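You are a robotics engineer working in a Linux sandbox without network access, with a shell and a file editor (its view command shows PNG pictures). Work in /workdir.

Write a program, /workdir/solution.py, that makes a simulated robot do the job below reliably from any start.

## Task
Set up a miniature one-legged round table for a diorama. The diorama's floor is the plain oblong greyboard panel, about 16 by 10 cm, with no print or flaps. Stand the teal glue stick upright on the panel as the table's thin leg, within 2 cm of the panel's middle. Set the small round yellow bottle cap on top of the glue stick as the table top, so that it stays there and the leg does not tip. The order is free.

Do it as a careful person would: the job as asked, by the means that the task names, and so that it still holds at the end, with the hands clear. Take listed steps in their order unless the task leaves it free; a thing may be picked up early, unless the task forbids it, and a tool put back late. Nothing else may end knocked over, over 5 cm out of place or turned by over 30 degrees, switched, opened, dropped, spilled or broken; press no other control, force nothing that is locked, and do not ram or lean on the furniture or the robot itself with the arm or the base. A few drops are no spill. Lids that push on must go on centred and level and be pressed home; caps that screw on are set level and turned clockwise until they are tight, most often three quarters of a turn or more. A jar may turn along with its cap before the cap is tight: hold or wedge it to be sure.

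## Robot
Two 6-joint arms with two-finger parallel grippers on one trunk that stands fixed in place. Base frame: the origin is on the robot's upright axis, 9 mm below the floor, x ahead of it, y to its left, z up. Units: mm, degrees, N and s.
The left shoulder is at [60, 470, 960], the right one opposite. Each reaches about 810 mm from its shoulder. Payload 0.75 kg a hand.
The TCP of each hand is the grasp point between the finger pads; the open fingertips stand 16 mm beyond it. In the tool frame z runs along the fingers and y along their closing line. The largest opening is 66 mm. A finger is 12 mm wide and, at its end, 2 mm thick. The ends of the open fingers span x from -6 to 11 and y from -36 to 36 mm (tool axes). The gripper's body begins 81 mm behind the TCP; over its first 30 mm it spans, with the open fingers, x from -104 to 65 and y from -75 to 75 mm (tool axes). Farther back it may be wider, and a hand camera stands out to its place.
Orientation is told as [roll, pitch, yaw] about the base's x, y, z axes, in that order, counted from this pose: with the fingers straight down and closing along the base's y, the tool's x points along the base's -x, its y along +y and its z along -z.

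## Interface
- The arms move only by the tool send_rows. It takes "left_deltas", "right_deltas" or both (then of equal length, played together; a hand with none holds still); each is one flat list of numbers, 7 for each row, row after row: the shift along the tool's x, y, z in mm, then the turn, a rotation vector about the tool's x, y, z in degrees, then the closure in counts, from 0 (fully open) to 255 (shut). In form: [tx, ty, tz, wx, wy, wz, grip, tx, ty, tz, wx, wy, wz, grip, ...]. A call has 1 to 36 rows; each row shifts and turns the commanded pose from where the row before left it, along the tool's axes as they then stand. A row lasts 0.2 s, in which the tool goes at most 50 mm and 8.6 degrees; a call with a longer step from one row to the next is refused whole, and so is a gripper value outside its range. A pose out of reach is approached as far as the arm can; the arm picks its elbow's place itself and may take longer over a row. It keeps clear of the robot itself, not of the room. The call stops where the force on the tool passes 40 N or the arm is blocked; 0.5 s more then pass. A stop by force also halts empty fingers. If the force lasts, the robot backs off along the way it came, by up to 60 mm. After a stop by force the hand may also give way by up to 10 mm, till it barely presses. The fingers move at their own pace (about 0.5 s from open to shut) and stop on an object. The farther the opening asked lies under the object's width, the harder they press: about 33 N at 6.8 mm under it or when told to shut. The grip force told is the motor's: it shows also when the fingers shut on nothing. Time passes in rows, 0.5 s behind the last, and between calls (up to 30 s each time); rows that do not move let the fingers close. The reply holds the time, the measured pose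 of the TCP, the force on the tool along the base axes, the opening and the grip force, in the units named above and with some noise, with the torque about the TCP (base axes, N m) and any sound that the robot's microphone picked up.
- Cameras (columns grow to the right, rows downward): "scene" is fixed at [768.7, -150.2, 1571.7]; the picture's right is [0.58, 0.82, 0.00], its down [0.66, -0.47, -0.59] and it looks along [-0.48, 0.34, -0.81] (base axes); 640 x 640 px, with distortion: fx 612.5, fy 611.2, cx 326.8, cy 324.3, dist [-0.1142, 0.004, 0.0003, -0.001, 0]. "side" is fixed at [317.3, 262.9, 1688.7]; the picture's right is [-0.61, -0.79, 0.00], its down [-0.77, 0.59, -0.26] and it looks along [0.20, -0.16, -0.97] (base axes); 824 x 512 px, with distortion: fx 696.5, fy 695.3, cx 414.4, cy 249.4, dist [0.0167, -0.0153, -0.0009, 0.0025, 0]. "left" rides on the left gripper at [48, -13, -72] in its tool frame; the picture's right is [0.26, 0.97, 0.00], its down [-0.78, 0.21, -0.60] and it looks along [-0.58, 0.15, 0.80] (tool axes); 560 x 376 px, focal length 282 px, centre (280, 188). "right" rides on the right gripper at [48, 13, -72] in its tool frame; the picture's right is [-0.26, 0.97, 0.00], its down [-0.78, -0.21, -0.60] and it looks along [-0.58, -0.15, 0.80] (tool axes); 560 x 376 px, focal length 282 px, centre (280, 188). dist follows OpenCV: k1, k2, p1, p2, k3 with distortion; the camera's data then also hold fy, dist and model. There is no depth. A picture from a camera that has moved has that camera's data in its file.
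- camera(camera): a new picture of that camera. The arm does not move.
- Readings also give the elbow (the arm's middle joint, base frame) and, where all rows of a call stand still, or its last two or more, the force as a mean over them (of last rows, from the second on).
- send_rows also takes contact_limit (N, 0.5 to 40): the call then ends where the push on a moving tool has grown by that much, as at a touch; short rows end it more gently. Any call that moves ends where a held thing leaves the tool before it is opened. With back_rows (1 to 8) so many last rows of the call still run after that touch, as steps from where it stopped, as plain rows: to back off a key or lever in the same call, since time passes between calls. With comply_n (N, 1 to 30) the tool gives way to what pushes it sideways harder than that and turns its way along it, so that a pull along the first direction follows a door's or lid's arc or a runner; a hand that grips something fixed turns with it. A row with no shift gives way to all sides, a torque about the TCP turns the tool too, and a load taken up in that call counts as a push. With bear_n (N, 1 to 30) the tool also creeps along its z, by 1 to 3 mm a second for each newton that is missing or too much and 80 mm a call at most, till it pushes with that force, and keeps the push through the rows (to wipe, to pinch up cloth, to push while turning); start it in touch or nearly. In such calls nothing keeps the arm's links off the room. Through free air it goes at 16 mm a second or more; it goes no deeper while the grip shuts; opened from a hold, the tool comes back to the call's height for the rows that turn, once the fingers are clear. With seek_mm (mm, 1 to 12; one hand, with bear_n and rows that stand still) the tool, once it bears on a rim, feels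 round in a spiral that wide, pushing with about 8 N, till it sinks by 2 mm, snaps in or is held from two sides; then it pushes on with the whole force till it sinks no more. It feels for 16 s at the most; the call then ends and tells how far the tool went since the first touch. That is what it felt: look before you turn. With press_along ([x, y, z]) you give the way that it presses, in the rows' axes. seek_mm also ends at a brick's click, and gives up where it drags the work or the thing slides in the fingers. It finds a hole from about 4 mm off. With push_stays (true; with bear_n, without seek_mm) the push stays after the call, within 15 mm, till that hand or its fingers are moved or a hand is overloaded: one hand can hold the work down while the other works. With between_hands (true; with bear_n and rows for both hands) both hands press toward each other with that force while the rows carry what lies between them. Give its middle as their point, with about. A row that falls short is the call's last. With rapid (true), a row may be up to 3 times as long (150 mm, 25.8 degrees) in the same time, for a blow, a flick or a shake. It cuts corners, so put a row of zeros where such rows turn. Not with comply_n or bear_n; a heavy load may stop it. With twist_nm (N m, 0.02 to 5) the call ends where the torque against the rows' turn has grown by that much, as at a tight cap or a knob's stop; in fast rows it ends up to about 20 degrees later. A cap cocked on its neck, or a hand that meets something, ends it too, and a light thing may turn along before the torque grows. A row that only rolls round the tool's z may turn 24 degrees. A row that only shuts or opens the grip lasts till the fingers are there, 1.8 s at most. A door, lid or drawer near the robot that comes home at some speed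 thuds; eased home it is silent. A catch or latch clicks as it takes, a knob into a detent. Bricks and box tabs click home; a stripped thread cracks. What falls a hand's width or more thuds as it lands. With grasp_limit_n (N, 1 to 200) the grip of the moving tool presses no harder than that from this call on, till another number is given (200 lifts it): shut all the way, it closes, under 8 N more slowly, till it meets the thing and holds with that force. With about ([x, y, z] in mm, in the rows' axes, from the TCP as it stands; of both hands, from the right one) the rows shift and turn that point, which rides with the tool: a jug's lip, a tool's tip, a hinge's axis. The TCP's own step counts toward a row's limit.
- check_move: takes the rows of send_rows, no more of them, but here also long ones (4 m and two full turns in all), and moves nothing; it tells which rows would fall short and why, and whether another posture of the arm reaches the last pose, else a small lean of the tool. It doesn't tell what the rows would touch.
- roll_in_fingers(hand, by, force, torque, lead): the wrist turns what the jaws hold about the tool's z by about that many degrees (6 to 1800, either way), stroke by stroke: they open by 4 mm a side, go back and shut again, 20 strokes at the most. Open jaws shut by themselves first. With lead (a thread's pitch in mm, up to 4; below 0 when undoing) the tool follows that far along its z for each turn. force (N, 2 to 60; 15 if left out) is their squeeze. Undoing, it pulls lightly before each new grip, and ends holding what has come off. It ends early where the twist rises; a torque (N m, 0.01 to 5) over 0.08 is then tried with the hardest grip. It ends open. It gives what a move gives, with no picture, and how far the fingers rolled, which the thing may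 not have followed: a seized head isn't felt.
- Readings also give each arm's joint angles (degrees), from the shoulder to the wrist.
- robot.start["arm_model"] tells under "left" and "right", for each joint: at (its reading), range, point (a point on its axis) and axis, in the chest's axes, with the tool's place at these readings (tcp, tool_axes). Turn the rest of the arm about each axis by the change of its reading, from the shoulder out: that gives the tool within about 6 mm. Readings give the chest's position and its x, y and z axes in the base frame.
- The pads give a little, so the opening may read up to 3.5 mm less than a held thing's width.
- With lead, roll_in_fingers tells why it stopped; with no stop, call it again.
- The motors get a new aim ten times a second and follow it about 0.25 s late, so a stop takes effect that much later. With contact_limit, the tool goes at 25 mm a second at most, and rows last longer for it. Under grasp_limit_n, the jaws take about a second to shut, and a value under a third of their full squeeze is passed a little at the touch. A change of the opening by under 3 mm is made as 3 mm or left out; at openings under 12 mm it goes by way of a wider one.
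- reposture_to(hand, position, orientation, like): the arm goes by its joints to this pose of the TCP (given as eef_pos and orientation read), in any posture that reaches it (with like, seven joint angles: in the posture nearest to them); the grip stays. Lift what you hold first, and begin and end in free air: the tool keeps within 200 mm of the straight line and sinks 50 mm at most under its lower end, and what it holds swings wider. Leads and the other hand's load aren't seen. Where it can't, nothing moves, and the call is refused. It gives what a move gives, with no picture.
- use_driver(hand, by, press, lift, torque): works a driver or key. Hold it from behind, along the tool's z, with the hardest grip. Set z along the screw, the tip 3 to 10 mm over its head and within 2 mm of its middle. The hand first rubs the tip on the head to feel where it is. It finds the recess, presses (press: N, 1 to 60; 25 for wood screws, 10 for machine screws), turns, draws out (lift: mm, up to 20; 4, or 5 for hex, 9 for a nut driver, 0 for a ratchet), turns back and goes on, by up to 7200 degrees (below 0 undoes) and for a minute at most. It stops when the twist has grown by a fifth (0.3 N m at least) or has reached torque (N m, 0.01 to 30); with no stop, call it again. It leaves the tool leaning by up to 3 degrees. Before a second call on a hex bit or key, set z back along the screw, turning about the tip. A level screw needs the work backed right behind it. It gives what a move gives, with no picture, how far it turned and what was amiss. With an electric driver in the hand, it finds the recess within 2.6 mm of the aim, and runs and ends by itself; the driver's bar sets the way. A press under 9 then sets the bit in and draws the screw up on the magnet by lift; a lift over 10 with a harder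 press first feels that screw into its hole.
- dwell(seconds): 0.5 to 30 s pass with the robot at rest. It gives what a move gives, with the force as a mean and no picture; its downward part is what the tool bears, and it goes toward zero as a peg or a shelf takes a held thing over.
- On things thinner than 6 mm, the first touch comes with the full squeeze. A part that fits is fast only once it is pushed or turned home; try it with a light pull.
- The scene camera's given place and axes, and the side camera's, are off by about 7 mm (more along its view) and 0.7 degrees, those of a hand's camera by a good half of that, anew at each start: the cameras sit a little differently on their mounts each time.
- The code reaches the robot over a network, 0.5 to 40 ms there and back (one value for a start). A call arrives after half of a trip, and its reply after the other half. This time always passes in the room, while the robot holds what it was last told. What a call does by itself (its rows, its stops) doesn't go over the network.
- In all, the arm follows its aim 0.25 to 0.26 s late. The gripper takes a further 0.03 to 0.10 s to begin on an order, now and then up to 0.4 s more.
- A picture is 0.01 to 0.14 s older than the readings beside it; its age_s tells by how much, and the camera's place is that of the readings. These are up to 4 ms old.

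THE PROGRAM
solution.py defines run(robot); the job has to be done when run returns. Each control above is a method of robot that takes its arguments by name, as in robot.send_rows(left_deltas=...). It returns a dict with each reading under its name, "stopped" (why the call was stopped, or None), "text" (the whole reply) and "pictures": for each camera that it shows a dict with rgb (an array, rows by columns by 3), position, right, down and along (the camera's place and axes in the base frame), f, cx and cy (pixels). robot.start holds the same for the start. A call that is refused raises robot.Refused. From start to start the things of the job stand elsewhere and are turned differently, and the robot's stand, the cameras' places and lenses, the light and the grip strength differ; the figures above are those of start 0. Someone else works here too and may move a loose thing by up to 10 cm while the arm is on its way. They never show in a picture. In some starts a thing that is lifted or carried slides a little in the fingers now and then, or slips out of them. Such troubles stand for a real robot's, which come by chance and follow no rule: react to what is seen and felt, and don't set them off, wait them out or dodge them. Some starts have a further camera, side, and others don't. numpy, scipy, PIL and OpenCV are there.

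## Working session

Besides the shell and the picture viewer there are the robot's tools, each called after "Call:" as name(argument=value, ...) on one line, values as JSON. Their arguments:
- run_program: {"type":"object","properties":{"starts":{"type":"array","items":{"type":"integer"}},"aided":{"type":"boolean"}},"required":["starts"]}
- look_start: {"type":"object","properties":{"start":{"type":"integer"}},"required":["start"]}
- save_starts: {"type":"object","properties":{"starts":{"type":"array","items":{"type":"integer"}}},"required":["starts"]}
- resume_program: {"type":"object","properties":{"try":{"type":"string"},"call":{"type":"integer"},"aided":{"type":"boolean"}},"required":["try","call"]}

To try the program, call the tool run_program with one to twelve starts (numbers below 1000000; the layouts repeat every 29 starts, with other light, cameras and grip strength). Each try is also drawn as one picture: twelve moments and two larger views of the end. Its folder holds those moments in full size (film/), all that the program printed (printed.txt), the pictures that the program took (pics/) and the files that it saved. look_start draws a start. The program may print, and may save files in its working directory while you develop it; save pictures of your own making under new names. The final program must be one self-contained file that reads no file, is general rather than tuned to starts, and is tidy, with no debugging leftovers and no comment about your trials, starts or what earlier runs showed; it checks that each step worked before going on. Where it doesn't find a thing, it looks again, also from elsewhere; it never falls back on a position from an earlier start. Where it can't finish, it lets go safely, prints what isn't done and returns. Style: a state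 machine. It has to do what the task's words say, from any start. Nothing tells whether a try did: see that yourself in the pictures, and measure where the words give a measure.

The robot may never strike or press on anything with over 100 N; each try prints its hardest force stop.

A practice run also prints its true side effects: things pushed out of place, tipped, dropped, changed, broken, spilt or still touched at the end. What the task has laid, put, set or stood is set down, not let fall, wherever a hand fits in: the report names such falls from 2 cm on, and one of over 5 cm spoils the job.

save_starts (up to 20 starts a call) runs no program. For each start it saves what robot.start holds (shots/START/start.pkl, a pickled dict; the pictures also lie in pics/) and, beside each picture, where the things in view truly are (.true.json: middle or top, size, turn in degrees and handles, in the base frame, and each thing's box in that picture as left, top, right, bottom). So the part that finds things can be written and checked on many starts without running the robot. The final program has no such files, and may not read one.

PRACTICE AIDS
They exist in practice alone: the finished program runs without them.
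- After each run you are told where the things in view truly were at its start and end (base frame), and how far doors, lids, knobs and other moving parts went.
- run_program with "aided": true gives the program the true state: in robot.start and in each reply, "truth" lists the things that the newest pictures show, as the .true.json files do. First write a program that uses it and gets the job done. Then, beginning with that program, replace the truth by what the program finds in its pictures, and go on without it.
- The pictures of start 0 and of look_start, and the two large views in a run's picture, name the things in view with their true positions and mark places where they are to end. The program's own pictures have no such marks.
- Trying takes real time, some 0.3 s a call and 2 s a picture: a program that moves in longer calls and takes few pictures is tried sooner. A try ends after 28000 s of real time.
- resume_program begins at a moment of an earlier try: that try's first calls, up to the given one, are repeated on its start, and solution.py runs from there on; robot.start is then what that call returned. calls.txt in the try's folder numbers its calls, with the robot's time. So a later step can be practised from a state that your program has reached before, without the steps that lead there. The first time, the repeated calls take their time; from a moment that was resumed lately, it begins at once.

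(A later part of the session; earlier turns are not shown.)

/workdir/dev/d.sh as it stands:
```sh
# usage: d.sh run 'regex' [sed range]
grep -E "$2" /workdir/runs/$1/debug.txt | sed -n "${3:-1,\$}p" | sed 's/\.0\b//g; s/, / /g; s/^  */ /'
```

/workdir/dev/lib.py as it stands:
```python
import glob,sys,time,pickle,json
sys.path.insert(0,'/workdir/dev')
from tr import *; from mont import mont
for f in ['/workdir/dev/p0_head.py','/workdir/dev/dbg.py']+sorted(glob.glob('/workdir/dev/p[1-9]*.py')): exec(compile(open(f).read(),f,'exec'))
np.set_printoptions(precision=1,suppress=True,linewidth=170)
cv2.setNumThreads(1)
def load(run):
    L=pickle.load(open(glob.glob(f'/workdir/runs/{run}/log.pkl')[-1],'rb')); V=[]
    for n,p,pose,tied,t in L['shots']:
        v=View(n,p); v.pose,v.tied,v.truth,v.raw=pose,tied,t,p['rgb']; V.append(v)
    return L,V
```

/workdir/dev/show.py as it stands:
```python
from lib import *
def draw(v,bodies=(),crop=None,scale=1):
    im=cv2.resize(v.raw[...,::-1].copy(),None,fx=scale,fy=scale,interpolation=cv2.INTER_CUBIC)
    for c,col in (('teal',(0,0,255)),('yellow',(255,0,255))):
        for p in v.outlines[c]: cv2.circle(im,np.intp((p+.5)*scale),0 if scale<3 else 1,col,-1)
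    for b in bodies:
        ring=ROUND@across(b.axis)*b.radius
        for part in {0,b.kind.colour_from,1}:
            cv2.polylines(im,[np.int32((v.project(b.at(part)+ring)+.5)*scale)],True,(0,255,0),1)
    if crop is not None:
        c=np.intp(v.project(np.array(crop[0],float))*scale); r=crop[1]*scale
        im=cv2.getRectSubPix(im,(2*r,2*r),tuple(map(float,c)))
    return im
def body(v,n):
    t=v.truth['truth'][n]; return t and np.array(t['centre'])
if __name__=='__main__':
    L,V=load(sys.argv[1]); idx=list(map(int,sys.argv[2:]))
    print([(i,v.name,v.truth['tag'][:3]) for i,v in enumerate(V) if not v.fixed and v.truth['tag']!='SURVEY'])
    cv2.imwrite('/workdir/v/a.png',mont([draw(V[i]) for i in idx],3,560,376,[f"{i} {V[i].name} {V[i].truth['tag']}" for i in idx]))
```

```bash
cd /workdir && sh dev/d.sh 022_start120 '^  stick|close|view.*left|RECOVER' 10,22 | cut -c1-170;  grep -B12 -A12 STOP runs/022_start136/debug.txt | grep "route\|move\|gap\|STOP\|eef" | cut -c1-150; cd dev;  python show.py 022_start120 20 25 26 >/dev/null
```

```text
 view 15 left True [(11 61 67) (4 13 14) (1 12 13) (7 12 14)] 807 [-0.6 -1.5 2 0.2 -2.3 1.9]
 view 17 left True [(5 503 573) (7 390 440) (16 229 299)] 807.5 [-0.7 -1.1 0.3 -0 -1.1 2]
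 stick [419.9 120.6 819.4] tilt 90 d 23.8 h 98.2 sup [0.9 0.8 0.7 1] 
 view 20 left True [(0 125 136) (1 134 153) (3 134 148)] 807.5 [-0.7 -1.3 1.6 0 -2 2.1]
 close [419.8 120.8 819.4] tilt 90 d 23.8 h 98.1 sup [0.9 0.8 0.7 1 1]
 view 21 left True [(20 126 150) (4 78 91) (1 78 97) (7 80 93)] 807.5 [-0.7 -1.3 1.6 -0 -1.9 2]
 close [419.8 120.7 819.3] tilt 90 d 23.8 h 98 sup [0.9 0.8 0.7 1 1 -1]
RECOVER 29 s
 view 23 left True [(5 481 539) (19 352 412) (22 214 270)] 807.5 [-0.7 -1.1 0.2 -0 -1 2]
 stick [406.9 220.2 819.3] tilt 90 d 23.8 h 98 sup [0.9 1 0.2 0.9] 
 view 26 left True [(16 97 103) (20 69 77) (19 150 156)] 807.5 [-0.7 -1.4 1.7 -0 -2 2.1]
 close [406.9 220.3 819.3] tilt 90 d 23.8 h 97.9 sup [0.9 1 0.2 0.9 1]
 view 27 left True [(26 112 136) (16 69 73) (20 47 53) (19 102 106)] 807.5 [-0.7 -1.5 1.8 -0 -2.1 2]
   move left [472.3, 221.2, 840.8] miss [0.4, -1.0, 0.0] [-0.1, -0.2, -0.1] F 6.9 q [-30.0, 53.0, 59.0, -1.0, 80.0, 90.0]
   move left [470.8, 222.1, 830.8] miss [0.2, -0.7, 0.3] [-0.2, -0.3, -0.2] F 7.8 q [-30.0, 53.0, 60.0, -1.0, 78.0, 90.0]
   move left [470.7, 223.1, 859.0] miss [0.1, 0.4, -0.1] [-0.1, -0.2, 0.0] F 9.0 q [-30.0, 51.0, 59.0, -0.0, 82.0, 90.0]
   route lift 65.5 65.5 0.0
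STOP clock: 212.3
left_eef_pos: [387.5, 113.3, 884.9]
left_finger_gap: 0.0
right_eef_pos: [290.4, -323.2, 1113.0]
```

View /workdir/v/a.png

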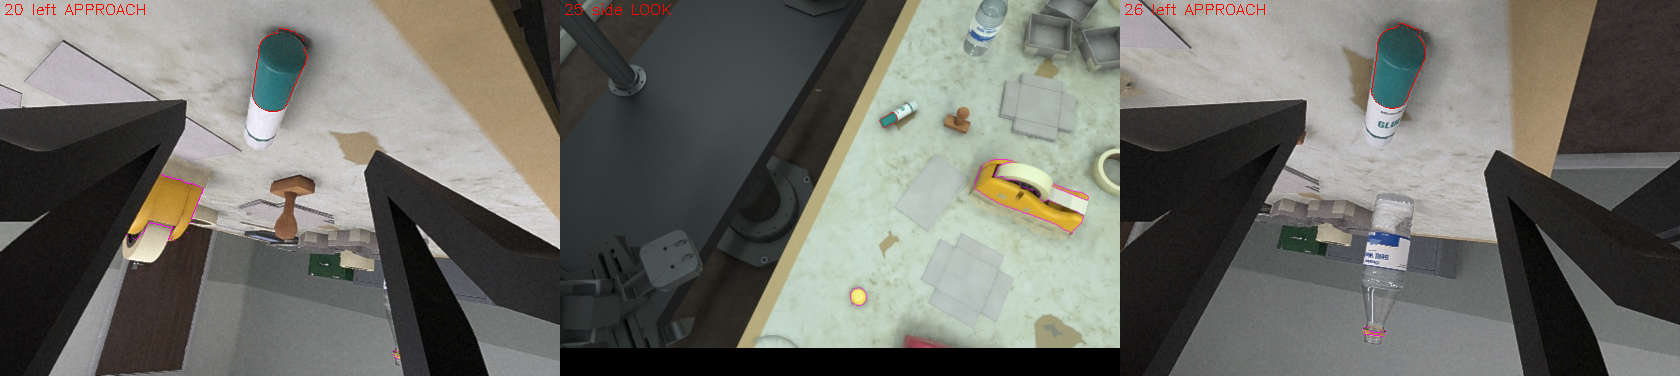

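```bash
cd /workdir && wc -l dev/p*.py solution.py && cat dev/p6_job.py
```

```text
    98 dev/p0_head.py
   257 dev/p1_arm.py
   345 dev/p2_view.py
   250 dev/p3_things.py
   176 dev/p4_panel.py
   180 dev/p5_plan.py
   375 dev/p6_job.py
    31 dev/pan.py
    18 dev/pan3.py
    18 dev/pan4.py
     7 dev/pan5.py
     6 dev/pancache.py
     9 dev/pick.py
    15 dev/plan.py
     7 dev/pm.py
    18 dev/probe_fine.py
    14 dev/probe_noise.py
    20 dev/probe_survey.py
  1702 solution.py
  3546 total
# ------------------------------------------------------------------ the job

class State(Enum):
    BEGIN = auto()      # take in the first pictures and raise the hands
    SURVEY = auto()     # put the older pictures by and start looking afresh
    LOOK = auto()       # from the next lookout, find the panel, the stick and the cap
    DECIDE = auto()     # check what is done and plan the next errand
    APPROACH = auto()   # hover over the thing and measure it from close by
    GRASP = auto()      # take it and lift it
    CARRY = auto()      # bring it over its goal
    ALIGN = auto()      # see how it is held and where its goal is now
    SET_DOWN = auto()   # lower it onto the panel or the bench
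    SEAT_CAP = auto()   # lower the cap over the stick's top
    RELEASE = auto()    # let go and draw back
    RECOVER = auto()    # get clear after a setback
    GIVE_UP = auto()    # let go safely and tell what is left
    END = auto()


class Job:
    """The state machine.  Each state's method gives the next state or raises a Setback."""

    # Where the hands look from: x, y of the left hand, height over the bench, inward yaw, lean.
    LOOKOUTS = ((290, 320, 310, 45, 17), (300, 170, 330, 0, 8), (340, 400, 330, 10, 15),
                (400, 200, 300, 20, 10))
    USUAL_BENCH_HEIGHT = 800.0
    LEG_LEEWAY = 13.0       # from the panel's middle; the rest of the 2 cm is for measuring errors
    LEVEL_CAP = 12.0        # a cap that tilts more is caught on its rim
    CARRY_GAP = 28.0        # under a held thing that hovers over its goal
    AWKWARD_COST = 12.0
    MOST_ERRANDS = 14
    MOST_SETBACKS = 12
    MOST_CARRIES = 8        # within one errand
    MOST_BALKS = 7          # of the cap's rim on the stick, within one errand

    def __init__(self, robot):
        self.robot = robot
        self.arms = {side: Arm(robot, side) for side in ("left", "right")}
        self.cameras = [name for name in ("scene", "left", "right", "side") if name in robot.start["pictures"]]
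        self.bench = Bench(self.USUAL_BENCH_HEIGHT)
        self.things = {kind: Cylinder(kind, np.zeros(3), UP, kind.radius, kind.height) for kind in (STICK, CAP)}
        self.views = []         # the pictures since the last survey began
        self.sidelong = []      # the holding hand's view of the stick past the cap
        self.panel = self.clutter = self.errand = None
        self.held = None        # the thing in the fingers, in the tool frame
        self.failures = []
        self.looks = self.errands = self.setbacks = self.carries = self.balks = 0
        self.left_to_do = "the glue stick is not on the panel, and the cap is not on the stick"

    def run(self):
        steps = {State.BEGIN: self.begin, State.SURVEY: self.survey, State.LOOK: self.look_round,
                 State.DECIDE: self.decide, State.APPROACH: self.approach, State.GRASP: self.grasp,
                 State.CARRY: self.carry_over, State.ALIGN: self.align, State.SET_DOWN: self.set_down,
                 State.SEAT_CAP: self.seat_cap, State.RELEASE: self.release,
                 State.RECOVER: self.recover, State.GIVE_UP: self.give_up}
        state = State.BEGIN
        while state is not State.END:
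            dbg(state.name, '%.0f s' % time.process_time()); TAG[0] = state.name  #DBG
            try:
                state = steps[state]()
            except (Setback, self.robot.Refused) as trouble:
                print("Setback in %s: %s" % (state.name, trouble))
                self.setbacks += 1
                state = State.RECOVER if self.setbacks <= self.MOST_SETBACKS else State.GIVE_UP

    # ---- helpers

    def take_in(self, name, reply):
        view = View(name, reply["pictures"][name])
        self.bench.add(view, np.eye(4) if view.fixed else self.arms[name].note_view(view))
        for arm in self.arms.values():
            arm.correct_offsets()
        note_shot(self, view, reply)  #DBG
        return view

    def look(self, *names):
        """New views of these cameras, as far as their true poses could be found."""
        views = [self.take_in(name, self.robot.camera(camera=name)) for name in names]
        views = [view for view in views if view.tied]
        self.views += views
        return views

    def look_all(self):
        """New views of all cameras, that of the working hand first."""
        return self.look(*sorted(self.cameras, key=lambda name: name != self.errand.arm.side))

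    def planner(self, moving=None):
        bystanders = [thing for kind, thing in self.things.items() if kind is not moving]
        return Planner(list(self.arms.values()), self.clutter, bystanders, self.failures)

    def take_lookout(self, arm, lookout):
        x, y, height, yaw, lean = lookout
        sign = 1 if arm.side == "left" else -1
        position, yaw = np.array([x, sign * y, self.bench.height + height]), -sign * yaw
        if self.panel and lookout is self.LOOKOUTS[0]:
            yaw = bearing(self.panel.middle - position)
        goal = make_pose(position, hand_axes(yaw, lean))
        if length((goal - arm.pose)[:3, 3]) > 25 or length(turn_of(goal @ inverse(arm.pose))) > 8:
            arm.move(*(self.planner().route(arm, goal) if self.clutter else arm.sweep_to(goal)))

    def cap_on(self, stick):
        """The cap if it is seen on this stick's top, else None."""
        if not stick or stick.lying:
            return None
        cap = replace(self.things[CAP], middle=stick.top, axis=UP).fit_perched(self.views)
        return cap if cap.borne_out(self.views) and length(cap.middle - stick.top) < 15 else None

    def find_things(self):
        """The stick and the cap; None for one that is not found."""
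        stick = self.things[STICK]
        cap = self.panel and self.cap_on(stick)
        if cap:     # then little of the stick's teal end is left to see
            return stick.stood_at(stick.foot).fit_resting(self.views), cap
        stick = find_cylinder(stick, self.views, self.bench.height)
        return stick, self.cap_on(stick) or find_cylinder(self.things[CAP], self.views, self.bench.height)

    def onto_panel(self, thing, panel):
        """A thing that was taken to rest on the bench, raised if the panel is under it."""
        if thing.lowest > self.bench.height + 1 or not panel.covers(thing.middle):
            return thing
        return replace(thing, middle=thing.middle + UP * Panel.THICKNESS).fit_resting(self.views)

    def stick_goal(self):
        return self.things[STICK].stood_at(self.panel.middle)

    def cap_goal(self):
        """The cap with its rim level with the stick's top."""
        return self.things[CAP].stood_at(self.things[STICK].top)

    def pick_pose(self):
        thing = self.things[self.errand.thing.kind]
        axes = swing_between(self.errand.thing.axis, thing.axis) @ self.errand.axes
        return grip_pose(thing, self.errand.part, axes)

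    def place_pose(self):
        """The pose nearest to the hand's own that has the held thing at its goal."""
        axes, goal = self.errand.arm.pose[:3, :3], self.errand.goal
        axes = swing_between(axes @ self.held.axis, goal.axis) @ axes
        return make_pose(goal.middle - axes @ self.held.middle, axes)

    def holding(self):
        return self.held is not None and -5 < self.errand.arm.gap - 2 * self.held.radius < 3.5

    def check_grip(self):
        if not self.holding():
            raise Setback("the %s is not in the fingers" % self.errand.thing.kind.name)

    def measure_held(self, views, bumped=False):
        """See how the thing sits in the fingers; gives how far it has slid there."""
        self.check_grip()
        before, pose = self.held, self.errand.arm.pose
        self.held = before.moved(pose).fit_held(views, pose[:3, :3], bumped).moved(inverse(pose))
        dbg('   held', self.held.middle, self.held.axis * 57.3, 'tilt', self.held.moved(pose).tilt, np.array([self.held.moved(pose).support(v) for v in views]), 'gap', self.errand.arm.gap, versus(self.held.moved(pose)))  #DBG
        return length(self.held.middle - before.middle)

    def purchase(self):
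        """How far the fingertips reach down past the held thing's top."""
        corners = np.array([[PAD[0] + side, 0, TIP_BEYOND_TCP] for side in (-6, 6)])
        return ((self.held.top - corners) @ self.held.axis).max()

    # ---- states

    def begin(self):
        for name in self.cameras:
            self.take_in(name, self.robot.start)
        for arm in self.arms.values():
            arm.rise_afresh(max(self.bench.height + self.LOOKOUTS[0][2] - arm.pose[2, 3], 0) + 10)
        return State.SURVEY

    def survey(self):
        self.views, self.looks = [], 0
        return State.LOOK

    def look_round(self):
        if self.looks == len(self.LOOKOUTS):
            self.left_to_do = "the table is not set up: the panel, the stick and the cap were not all found"
            return State.GIVE_UP
        for arm in self.arms.values():
            self.take_lookout(arm, self.LOOKOUTS[self.looks])
        self.looks += 1
        stick, cap = self.find_things() if self.look(*self.cameras) else (None, None)
        panel = stick and cap and find_panel(
            self.views, self.bench.height, [stick, cap], self.panel, 0.4 - 0.2 * self.looks)
        dbg('  stick', versus(stick, self.views), '\n  cap', versus(cap, self.views))  #DBG
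        if not panel:
            return State.LOOK
        stick, cap = (self.onto_panel(thing, panel) for thing in (stick, cap))
        self.things, self.panel = {STICK: stick, CAP: cap}, panel
        self.clutter = Clutter(self.views, self.bench.height, panel)
        self.clutter.clear_away(stick)
        self.clutter.clear_away(cap)
        return State.DECIDE

    def decide(self):
        stick, cap = self.things[STICK], self.things[CAP]
        off_middle = length((stick.middle - self.panel.middle)[:2])
        leg_stands = not stick.lying and off_middle < self.LEG_LEEWAY
        cap_is_up = cap.lowest > self.bench.height + stick.height / 2
        cap_sits = (cap_is_up and length((cap.middle - stick.middle)[:2]) < stick.radius / 2
                    and (cap.tilt < self.LEVEL_CAP or cap.middle[2] < stick.top[2] - 2.5))
        dbg('  verdict', off_middle, cap.middle - stick.top, cap.tilt)  #DBG
        if leg_stands and cap_sits:
            print("Done: the stick stands %.0f mm from the panel's middle with the cap on top." % off_middle)
            return State.END
        self.left_to_do = ("the cap is not set level on the stick" if leg_stands else
                           "the stick does not stand at the panel's middle with the cap on it")
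        for arm in self.arms.values():
            self.take_lookout(arm, self.LOOKOUTS[0])
        self.errand, self.carries, self.balks = None, 0, 0
        if leg_stands or cap_is_up:
            errand = self.planner(CAP).plan(cap, self.cap_goal() if leg_stands and not cap.lying else None)
        else:
            errand = self.planner(STICK).plan(stick, self.stick_goal())
        if errand.cost > self.AWKWARD_COST and self.looks < len(self.LOOKOUTS):
            return State.LOOK       # more of the room around it may prove to be free
        self.errand, self.errands = errand, self.errands + 1
        return State.APPROACH if errand.cost < np.inf and self.errands <= self.MOST_ERRANDS else State.GIVE_UP

    def approach(self):
        arm, kind = self.errand.arm, self.errand.thing.kind
        if not arm.mount_shift.any():       # the fingertips have yet to be seen against the bench
            self.take_lookout(arm, self.LOOKOUTS[-1])
            self.look(arm.side)
        for rise in (Planner.HOVER, 28.0):
            goal = backed_off(self.pick_pose(), rise)
            arm.move(*(self.planner().route(arm, goal) if rise == Planner.HOVER else [goal]))
            close = self.look(arm.side)
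            thing = self.things[kind]
            if thing.lowest > self.bench.height + 20:
                thing = thing.fit_perched(self.views)
            else:
                thing = thing.fit_resting(self.views, reach=6)
            dbg('  close', versus(thing, self.views))  #DBG
            if thing.evidence(close) < 0.25:
                raise Setback("the %s is not seen where it was" % kind.name)
            self.things[kind] = thing
        return State.GRASP

    def grasp(self):
        arm, kind = self.errand.arm, self.errand.thing.kind
        pose, thing = self.pick_pose(), self.things[kind]
        arm.aim_gap(2 * thing.radius + FINGER_PLAY)
        arm.move(backed_off(pose, 10), step=8)
        arm.move(pose, step=4)
        arm.set_gap(0, kind.grip_force)
        dbg('   gripped', arm.gap, (arm.pose - pose)[:3, 3])  #DBG
        thing = replace(thing, size_doubt=0.004).fit(self.look(arm.side), 4 * np.eye(3), [], 10.0)
        self.things[kind], self.held = thing, thing.moved(inverse(arm.pose))
        dbg('   in hand', self.held.middle, versus(thing, self.views[-1:]))  #DBG
        self.check_grip()
        arm.move(shifted(arm.pose, UP * self.CARRY_GAP), step=8)
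        self.check_grip()
        return State.CARRY

    def carry_over(self):
        arm, planner = self.errand.arm, self.planner(self.held.kind)
        self.carries += 1
        if self.carries > self.MOST_CARRIES:
            return State.GIVE_UP
        cost, goal = planner.place_pose(arm, self.held, self.errand.goal)
        if cost == np.inf:
            return self.put_aside()
        goal = shifted(goal, UP * self.CARRY_GAP)
        if self.errand.final and self.held.kind is CAP:     # keep aside, or the cap hides the stick
            picture_down = (goal @ arm.mount)[:3, 1] * [1, 1, 0]
            goal = shifted(goal, 38 * picture_down * length(picture_down) ** 2)
        arm.move(*planner.route(arm, shifted(goal, UP * 10), self.held), goal, step=15)
        return State.ALIGN

    def align(self):
        views, goal = self.look_all(), self.errand.goal
        slid = self.measure_held(views)
        if self.errand.final and self.held.kind is STICK:
            stick = self.held.moved(self.errand.arm.pose)
            self.panel = find_panel(views, self.bench.height, [stick], self.panel, -0.05) or self.panel
            goal = self.stick_goal()
        elif self.errand.final:
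            stick = self.things[STICK].fit_resting(views)
            if stick.evidence(views) < 0.6:
                stick = find_cylinder(stick, views, stick.lowest)
            if not stick or stick.lying or length((stick.middle - self.panel.middle)[:2]) > self.LEG_LEEWAY + 4:
                return self.put_aside()
            self.things[STICK] = stick
            self.sidelong = [view for view in views if view.name == self.errand.arm.side]
            dbg('  stick', versus(stick, views))  #DBG
            goal = self.cap_goal()
        moved = length(goal.middle - self.errand.goal.middle)
        self.errand = replace(self.errand, goal=goal)
        if max(moved, slid) > 10:
            return State.CARRY
        return State.SEAT_CAP if self.errand.final and self.held.kind is CAP else State.SET_DOWN

    def put_aside(self):
        """Change the errand: the held thing goes to the nearest free place on the bench."""
        goal = self.planner(self.held.kind).parking_place(self.errand.arm, self.held)
        if goal is None:
            return State.GIVE_UP
        self.errand = replace(self.errand, goal=goal, final=False)
        return State.CARRY

    def set_down(self):
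        arm = self.errand.arm
        arm.move(shifted(self.place_pose(), UP * 9), step=6)
        if self.measure_held(self.look(arm.side)) > 6:
            return State.CARRY
        pose = self.place_pose()
        arm.move(shifted(pose, UP * 2.5), step=3)
        arm.lower(self.held.middle, self.errand.goal.middle[2] - 4)
        dbg('   set', (arm.pose - pose)[:3, 3])  #DBG
        return State.RELEASE

    def seat_cap(self):
        arm, pose = self.errand.arm, self.place_pose()
        arm.move(shifted(pose, UP * 18), shifted(pose, UP * 10), step=5)
        views = self.look_all()
        slid = self.measure_held(views)
        stick = self.things[STICK] = self.things[STICK].fit_resting(self.sidelong + views, reach=5)
        dbg('  stick', versus(stick, self.sidelong + views), 'cap-stick', self.held.moved(arm.pose).middle - stick.middle, 'true', true_offset())  #DBG
        self.errand = replace(self.errand, goal=self.cap_goal())
        if slid > 6 or stick.evidence(views) < 0.2:
            return State.CARRY
        aim = stick.top + heading(137.5 * self.balks) * 0.4 * np.sqrt(self.balks)
        for height in (3.5, -5.0):
            arm.line_up(self.held.foot, aim)
            arm.lower(self.held.foot, aim[2] + height)
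        dbg('  tap', carry(arm.pose, self.held.foot) - stick.top, 'purchase', self.purchase(), 'q', arm.joints.round())  #DBG
        self.measure_held(self.look(arm.side), bumped=True)
        cap = self.held.moved(arm.pose)
        dbg('  seated', cap.foot - stick.top, cap.tilt, 'true', true_offset())  #DBG
        if cap.foot[2] + cap.radius * length(cap.axis[:2]) < stick.top[2] - 2:
            return State.RELEASE
        self.balks += 1
        return State.SEAT_CAP if self.balks < self.MOST_BALKS and self.purchase() > 3 else State.RELEASE

    def release(self):
        arm = self.errand.arm
        thing = self.things[self.held.kind] = self.held.moved(arm.pose)
        arm.set_gap(2 * thing.radius + FINGER_PLAY if thing.lying else FULL_GAP)
        if arm.gap < 2 * thing.radius + 8:
            raise Setback("the fingers did not open")
        self.held = None
        arm.move(backed_off(arm.pose, Planner.HOVER), step=10)
        arm.aim_gap(FULL_GAP)
        return State.SURVEY

    def recover(self):
        if self.holding():
            self.errand.arm.rise_afresh(25)
            return State.CARRY
        self.held = None
        if self.errand:
            self.failures.append(self.errand)
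        for arm in self.arms.values():
            arm.set_gap(FULL_GAP)
            arm.rise_afresh(max(self.bench.height + 170 - arm.pose[2, 3], 5))
        return State.SURVEY

    def give_up(self):
        with contextlib.suppress(Setback, self.robot.Refused):
            if self.holding():
                arm, planner = self.errand.arm, self.planner(self.held.kind)
                place = planner.parking_place(arm, self.held)
                pose = planner.place_pose(arm, self.held, place)[1] if place else self.pick_pose()
                arm.move(*planner.route(arm, shifted(pose, UP * 20), self.held), pose, step=8)
        for arm in self.arms.values():
            with contextlib.suppress(Setback, self.robot.Refused):
                arm.set_gap(FULL_GAP)
                arm.rise_afresh(max(self.bench.height + 200 - arm.pose[2, 3], 5))
        print("Not done: %s." % self.left_to_do)
        return State.END


def run(robot):
    return debug_run(Job(robot))  #DBG
    Job(robot).run()
```

```bash
cd /workdir && cat dev/build.sh && cat dev/p0_head.py dev/dbg.py dev/p1_arm.py
```

```text
cd /workdir; cat dev/p0_head.py dev/dbg.py dev/p[1-9]*.py > solution.py
"""Stand the glue stick on the greyboard panel and set the bottle cap on top of it.

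The arms' readings are some degrees off, so every hand picture is tied to the other
pictures by the speckle of the bench top; that gives the hand's true pose.  The things
are measured in the same pictures, and a state machine (class Job) does the work.

Units are mm and degrees.  A pose is a 4 x 4 matrix in the base frame.
"""
import contextlib
import itertools
from dataclasses import dataclass, replace
from enum import Enum, auto
from operator import itemgetter

import cv2
import numpy as np
from scipy import ndimage
from scipy.optimize import least_squares
from scipy.spatial.transform import Rotation
from scipy.stats import siegelslopes

UP = np.array([0.0, 0.0, 1.0])
FINGERS_DOWN = np.diag([-1.0, 1.0, -1.0])
FULL_GAP = 66.0
TIP_BEYOND_TCP = 16.0


class Setback(Exception):
    """A step did not work out; the job has to look again."""


# ------------------------------------------------------------------ geometry

def unit(vector):
    vector = np.asarray(vector, float)
    return vector / np.maximum(np.linalg.norm(vector, axis=-1, keepdims=True), 1e-9)


def length(vector):
    return float(np.linalg.norm(vector))


def heading(degrees):
    """The level unit vector at this angle from the base's x axis."""
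    return np.array([np.cos(np.radians(degrees)), np.sin(np.radians(degrees)), 0.0])


def bearing(vector):
    return float(np.degrees(np.arctan2(vector[1], vector[0])))


def turn(rotation_vector):
    return cv2.Rodrigues(np.radians(np.asarray(rotation_vector, float)))[0]


def turn_of(matrix):
    return Rotation.from_matrix(matrix[:3, :3]).as_rotvec(degrees=True)


def swing_between(first, second):
    """The smallest rotation that takes one unit vector to another."""
    normal = np.cross(first, second)
    return turn(unit(normal) * np.degrees(np.arctan2(length(normal), first @ second)))


def make_pose(position, axes):
    pose = np.zeros(np.shape(axes)[:-2] + (4, 4))
    pose[..., :3, :3], pose[..., :3, 3], pose[..., 3, 3] = axes, position, 1
    return pose


def inverse(pose):
    return np.linalg.inv(pose)


def carry(pose, points):
    """Points given in the pose's own frame, in the outer frame."""
    return np.asarray(points, float) @ pose[:3, :3].T + pose[:3, 3]


def shifted(pose, shift):
    return make_pose(pose[..., :3, 3] + shift, pose[..., :3, :3])


def hand_axes(yaw, lean):
    """Tool axes with the fingers leaning from straight down toward the heading yaw."""
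    return turn([0, 0, yaw]) @ turn([0, -lean, 0]) @ FINGERS_DOWN


def between(first, last, step, step_angle):
    """Poses on the straight way from first (left out) to last."""
    shift = last[:3, 3] - first[:3, 3]
    swing = turn_of(last[:3, :3] @ first[:3, :3].T)
    count = int(np.ceil(max(length(shift) / step, length(swing) / step_angle, 1)))
    return [make_pose(first[:3, 3] + part * shift, turn(part * swing) @ first[:3, :3])
            for part in np.arange(1, count + 1) / count]


import time, pickle, traceback  #DBG
LAGS, SHOTS, TAG, TRUTH, LINES = [], [], [''], {}, []  #DBG
def dbg(*a):  #DBG
    LINES.append(' '.join(str(np.round(x, 1).tolist() if isinstance(x, (np.ndarray, float, np.floating)) else x) for x in a))  #DBG
def note_shot(job, view, reply):  #DBG
    TRUTH.update({t['name']: t for t in reply.get('truth') or []})  #DBG
    arm = job.arms.get(view.name)  #DBG
    SHOTS.append((view, reply['pictures'][view.name], dict(truth={n: TRUTH.get(n) for n in ('lid', 'glue stick', 'greyboard panel')}, tag=TAG[0], then=view.pose, mount=arm and arm.mount, joints=arm and arm.joints, gap=arm and arm.gap)))  #DBG
    if not view.fixed or not view.tied: dbg('   view', len(SHOTS) - 1, view.name, view.tied, view.info, job.bench.height, arm.offsets if arm else '')  #DBG
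def versus(b, views=()):  #DBG
    if b is None: return None  #DBG
    t = TRUTH.get('lid' if b.kind is CAP else 'glue stick')  #DBG
    r = lambda x: np.round(x, 1).tolist()  #DBG
    return f"{r(b.middle)} tilt {r(b.tilt)} d {r(2 * b.radius)} h {r(b.height)} sup {r([b.support(v) for v in views])}" + (f" ERR {r(b.middle - t['centre'])} true tilt {t['tilt']} {t['size']}" if t else '')  #DBG
def true_offset():  #DBG
    return np.subtract(TRUTH['lid']['centre'], TRUTH['glue stick']['centre']) if 'lid' in TRUTH and 'glue stick' in TRUTH else None  #DBG
def debug_run(job):  #DBG
    try: job.run()  #DBG
    finally:  #DBG
        open('debug.txt', 'w').write('\n'.join(LINES) + '\n')  #DBG
        pickle.dump(dict(height=job.bench.height, lags=LAGS, shots=[(v.name, p, v.pose, v.tied, t) for v, p, t in SHOTS]), open('log.pkl', 'wb'))  #DBG
# ------------------------------------------------------------------ the arms

SHOULDER = np.eye(6)[1]


class Kinematics:
    """One arm's joints: waist, shoulder, elbow, forearm roll, wrist pitch, wrist roll."""

    def __init__(self, model, chest):
        points = np.array(model["point"], float)
        shoulder, elbow, wrist = points[1], points[3], points[5]
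        self.shoulder = shoulder + chest
        self.upper, self.fore = length(elbow - shoulder), length(wrist - elbow)
        self.hand = length(model["tcp"] - wrist)
        bend = np.degrees(np.arccos(unit(elbow - shoulder) @ unit(wrist - elbow)))
        crook = model["at"][3] - bend
        ranges = np.delete(np.array(model["range"], float), 2, axis=0)
        self.low, self.high = ranges.T + [0, crook, -crook, 0, 0, 0]
        self.low[[2, 4]] = 15.0, 8.0    # the elbow and the wrist are never quite straight

    @staticmethod
    def link_axes(waist, pitch):
        return Rotation.from_euler("ZY", np.stack([waist, pitch], axis=-1), degrees=True).as_matrix()

    def links(self, joints):
        """The places of the elbow and the wrist, and the forearm's axes."""
        waist, lift, bend = joints.T[:3]
        forearm = self.link_axes(waist, lift + bend)
        elbow = self.shoulder + self.upper * self.link_axes(waist, lift)[..., 2]
        return elbow, elbow + self.fore * forearm[..., 2], forearm

    def pose(self, joints):
        _, wrist, forearm = self.links(joints)
        axes = forearm @ Rotation.from_euler("ZYZ", joints[3:], degrees=True).as_matrix()
        return make_pose(wrist + self.hand * axes[:, 2], axes)

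    def joints(self, pose):
        """The elbow-up joints for a pose or poses; the elbow comes out straight if it is too far."""
        x, y, z = (pose[..., :3, 3] - self.hand * pose[..., :3, 2] - self.shoulder).T
        cosine = (x * x + y * y + z * z - self.upper ** 2 - self.fore ** 2) / (2 * self.upper * self.fore)
        bend = np.arccos(np.clip(cosine, -1, 1))
        lift = np.arctan2(np.hypot(x, y), z) - np.arctan2(
            self.fore * np.sin(bend), self.upper + self.fore * np.cos(bend))
        waist = np.arctan2(y, x)
        forearm = self.link_axes(*np.degrees([waist, lift + bend]))
        tool_x, tool_y, tool_z = (forearm.swapaxes(-1, -2) @ pose[..., :3, :3]).T
        return np.degrees([waist, lift, bend, np.arctan2(tool_z[1], tool_z[0]),
                           np.arccos(np.clip(tool_z[2], -1, 1)), np.arctan2(tool_y[2], -tool_x[2])]).T

    def spare(self, joints):
        """Degrees left to the nearest joint limit."""
        return np.minimum(joints - self.low, self.high - joints).min(axis=-1)

    def within_reach(self, pose):
        """The pose, drawn toward the shoulder if it would stretch the elbow too far."""
        wrist = pose[:3, 3] - self.hand * pose[:3, 2] - self.shoulder
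        return shifted(pose, unit(wrist) * min(0.96 * (self.upper + self.fore) - length(wrist), 0))


class Arm:
    """Moves one hand to true poses, leading each joint by what sag and friction hold back."""

    # Leads in degrees, while a joint turns back and while it turns forward.
    FRICTION_LEADS = np.array([[-0.2, 0.06, -0.7, -0.15, -0.3, -0.3], [0.13, 0.32, 0.1, 0.19, 0.2, 0.1]])
    LEADS_PER_MM_OF_REACH = np.outer([-0.0057, -0.0013], SHOULDER)
    TIP_CORNER = np.array([8.5, 0.0, 14.7])     # midway between the corners that the camera sees
    ROWS_PER_CALL = 36

    def __init__(self, robot, side):
        self.robot, self.side = robot, side
        self.kinematics = Kinematics(robot.start["arm_model"][side], robot.start["chest position"])
        self.take_readings(robot.start)
        self.commanded = self.read_pose
        self.closure = 0.0
        self.tension = np.zeros(6)      # -1, 1: on the verge of turning back, forward; 0: at ease
        self.offsets = np.zeros(6)      # the true joint angles less the read ones
        self.mount = np.eye(4)          # the camera in the tool frame
        self.mount_shift = np.zeros(3)  # its true place less the told one
        self.backdrop = 0.0             # each pixel at its brightest, so only the fingers are dark
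        self.sighting = None            # the camera's last view, with the joints as then read

    def take_readings(self, reply):
        axes = Rotation.from_euler("xyz", reply[self.side + "_orientation"], degrees=True)
        self.read_pose = make_pose(reply[self.side + "_eef_pos"], axes.as_matrix() @ FINGERS_DOWN)
        self.joints = self.kinematics.joints(self.read_pose)
        self.posture = [float(angle) for angle in reply[self.side + "_joint angles"]]
        self.gap = reply[self.side + "_finger_gap"]
        self.reply = reply  #DBG

    @property
    def pose(self):
        return self.kinematics.pose(self.joints + self.offsets)

    def joints_for(self, pose):
        return self.kinematics.joints(pose) - self.offsets

    def note_view(self, view):
        """Take in a new view of this hand's camera; gives the camera's move since the last."""
        step = np.eye(4)
        if self.sighting:
            step = inverse(self.sighting[0].pose) @ self.pose @ self.mount
        self.sighting = view, self.joints
        told = inverse(self.read_pose) @ view.told
        if self.gap > FULL_GAP - 1:
            self.backdrop = np.maximum(self.backdrop, view.soft.max(axis=2))
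            self.find_mount(view, told)
        self.mount = shifted(told, self.mount_shift)
        return step

    def find_mount(self, view, told):
        """Reckon the camera's true place on the hand from where it shows the open fingertips."""
        rays = []
        for side in (-0.5, 0.5):
            corner = carry(inverse(told), self.TIP_CORNER + [0, side * self.gap, 0])
            near = np.intp(corner[:2] / corner[2] * view.focal + view.centre)
            window = cv2.circle(np.zeros(view.grey.shape, np.uint8), near, 60, 1, -1)
            labels = cv2.connectedComponents(window * (self.backdrop < 0.5))[1]
            finger = np.bincount(labels[near[1]:].ravel(), minlength=2)[1:].argmax() + 1
            pixels = np.r_[np.argwhere(labels == finger)[:, ::-1], [[0, 9999]]]
            pixel = pixels[np.argmin(pixels @ [side, 1])]
            rays.append(told[:3, :3] @ np.r_[(pixel - view.centre) / view.focal, 1])
        rays = np.array([ray / length(ray[::2]) for ray in rays])
        tips = told[:3, 3] + rays * self.gap / max(rays[1, 1] - rays[0, 1], 0.1)
        shift = self.TIP_CORNER - tips.mean(axis=0)
        if length((tips[1] - tips[0])[::2]) < 1.6 and length(shift) < 20:
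            self.mount_shift = shift
        dbg('   mount', self.side, shift, length((tips[1] - tips[0])[::2]))  #DBG

    def correct_offsets(self):
        """Make the joint offsets agree with where the last view was truly taken from."""
        if not self.sighting:
            return
        view, joints = self.sighting
        undo = self.mount @ inverse(view.pose)

        def misfit(offsets):
            error = undo @ self.kinematics.pose(joints + offsets)
            return np.r_[error[:3, 3] / 0.02, turn_of(error) / 0.01, offsets / 2]
        self.offsets = least_squares(misfit, self.offsets, method="lm").x

    def accept(self, reply):
        self.take_readings(reply)
        if reply["stopped"]:
            self.commanded = self.read_pose
            dbg('STOP', reply['text'][:400])  #DBG
            raise Setback("the %s arm was stopped (%s)" % (self.side, reply["stopped"]))

    def rise_afresh(self, rise):
        """Go straight up to a pose given outright, so that the commanded pose is known again."""
        pose = self.kinematics.within_reach(shifted(self.read_pose, UP * rise))
        angles = Rotation.from_matrix(pose[:3, :3] @ FINGERS_DOWN).as_euler("xyz", degrees=True)
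        try:
            reply = self.robot.reposture_to(hand=self.side, position=pose[:3, 3].tolist(),
                                            orientation=angles.tolist(), like=self.posture)
        except self.robot.Refused:
            dbg('REFUSED reposture')  #DBG
            return self.send([pose])
        self.commanded = pose
        self.accept(reply)

    def send(self, poses, **options):
        """Play commanded poses, each in one row where the limits of a row allow it."""
        rows = []
        for goal in poses:
            for pose in between(self.commanded, goal, 48, 8.3):
                step = inverse(self.commanded) @ pose
                rows.append([*step[:3, 3], *turn_of(step), self.closure])
                self.commanded = pose
        for first in range(0, len(rows), self.ROWS_PER_CALL):
            deltas = np.ravel(rows[first:first + self.ROWS_PER_CALL]).tolist()
            self.accept(self.robot.send_rows(**{self.side + "_deltas": deltas}, **options))

    def leads(self, joints):
        reach = length((self.kinematics.links(joints)[1] - self.kinematics.shoulder)[:2])
        return self.FRICTION_LEADS + self.LEADS_PER_MM_OF_REACH * reach

    def follow(self, path):
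        """Go through joint sets, one a row."""
        last = self.joints
        lead, poses = self.kinematics.joints(self.commanded) - last, []
        least_spare = min(self.kinematics.spare(last), 0) - 6
        for joints in path:
            if self.kinematics.spare(joints) < least_spare:
                raise Setback("the way is out of the %s arm's reach" % self.side)
            step, last = joints - last, joints
            share = np.clip(np.abs(step) / 0.15, 0, 1)
            lead += share * (np.choose(step > 0, self.leads(joints)) - lead)
            self.tension += share * (np.sign(step) - self.tension)
            poses.append(self.kinematics.pose(joints + lead))
        self.send(poses + poses[-1:])
        LAGS.append((self.side, self.joints, self.tension * 1, last + lead - self.joints, last - self.joints, True))  #DBG

    def nudge(self, angles, tension):
        """Turn joints by small angles, and take up or let off their friction as tension says."""
        change = angles + (tension - self.tension) * np.diff(self.leads(self.joints), axis=0)[0] * 0.4
        self.tension = np.array(tension, float)
        self.send([self.kinematics.pose(self.kinematics.joints(self.commanded) + change)])

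    def move(self, *goals, step=25.0):
        """Go in straight lines through true poses, step mm a row."""
        poses = [self.pose]
        for goal in goals:
            poses += between(poses[-1], goal, step, 7.0)
        self.follow([self.joints_for(pose) for pose in poses[1:]])
        dbg('   move', self.side, goals[-1][:3, 3], 'miss', self.pose[:3, 3] - goals[-1][:3, 3], turn_of(self.pose @ inverse(goals[-1])), 'F', np.linalg.norm(self.reply[self.side + '_ft_force']), 'q', self.joints.round())  #DBG

    def sweep_to(self, goal):
        """Poses on the straight way to the goal, turning as the joints' limits allow."""
        first, last = self.joints + self.offsets, self.kinematics.joints(goal)
        count = 2 + int(max(length((goal - self.pose)[:3, 3]) / 22, np.abs(last - first).max() / 6))
        way = zip(np.linspace(self.pose[:3, 3], goal[:3, 3], count), np.linspace(first, last, count))
        return [self.kinematics.within_reach(make_pose(position, self.kinematics.pose(joints)[:3, :3]))
                for position, joints in way]

    def levers(self, point):
        """How far a point of the tool goes for a degree of the waist, shoulder and elbow."""
        places = [carry(self.kinematics.pose(self.joints + self.offsets + step), point)
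                  for step in np.eye(6)[:3] * 0.01]
        return (places - carry(self.pose, point)).T / 0.01

    def line_up(self, point, target):
        """Creep with waist and elbow until the shoulder alone can take a point to the target.

        Gives the miss that is left.
        """
        for _ in range(24):
            levers = self.levers(point)
            angles = np.linalg.solve(levers, target - carry(self.pose, point)) * [1, 0, 1]
            miss = np.abs(angles) * np.linalg.norm(levers[:2], axis=0)
            dbg('   creep', miss * np.sign(angles), carry(self.pose, point)[2] - target[2])  #DBG
            ways = np.pad(np.sign(angles) * (miss > 0.42), (0, 3))
            if not ways.any() and (self.tension == SHOULDER).all():
                break
            self.nudge(ways * np.pad(0.5 * np.abs(angles), (0, 3)).clip(0.04, 0.25), ways + SHOULDER)
        return length(miss)

    def lower(self, point, height):
        """Sink a point of the tool by the shoulder alone, to this height or until it is held up."""
        step, stalled = 1.5, -3.0       # the shoulder's friction takes up the first millimetres
        now = carry(self.pose, point)[2]
        while now > height + step / 2 and stalled < 4.0:
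            self.nudge(SHOULDER * step / -self.levers(point)[2, 1], SHOULDER)
            before, now = now, carry(self.pose, point)[2]
            stalled = 0.0 if before - now > 0.7 * step else stalled + step - (before - now)
            dbg('   lower', now - height, stalled)  #DBG

    def aim_gap(self, gap):
        """Let the fingers go to this opening along with the next move."""
        self.closure = 255.0 * (1 - min(gap, FULL_GAP) / FULL_GAP)

    def set_gap(self, gap, force=200.0):
        """Move the fingers, with the joints first eased so that the jolt cannot shift them."""
        self.nudge(0, np.zeros(6))
        self.aim_gap(gap)
        self.send([self.commanded] * 4, grasp_limit_n=force)
```

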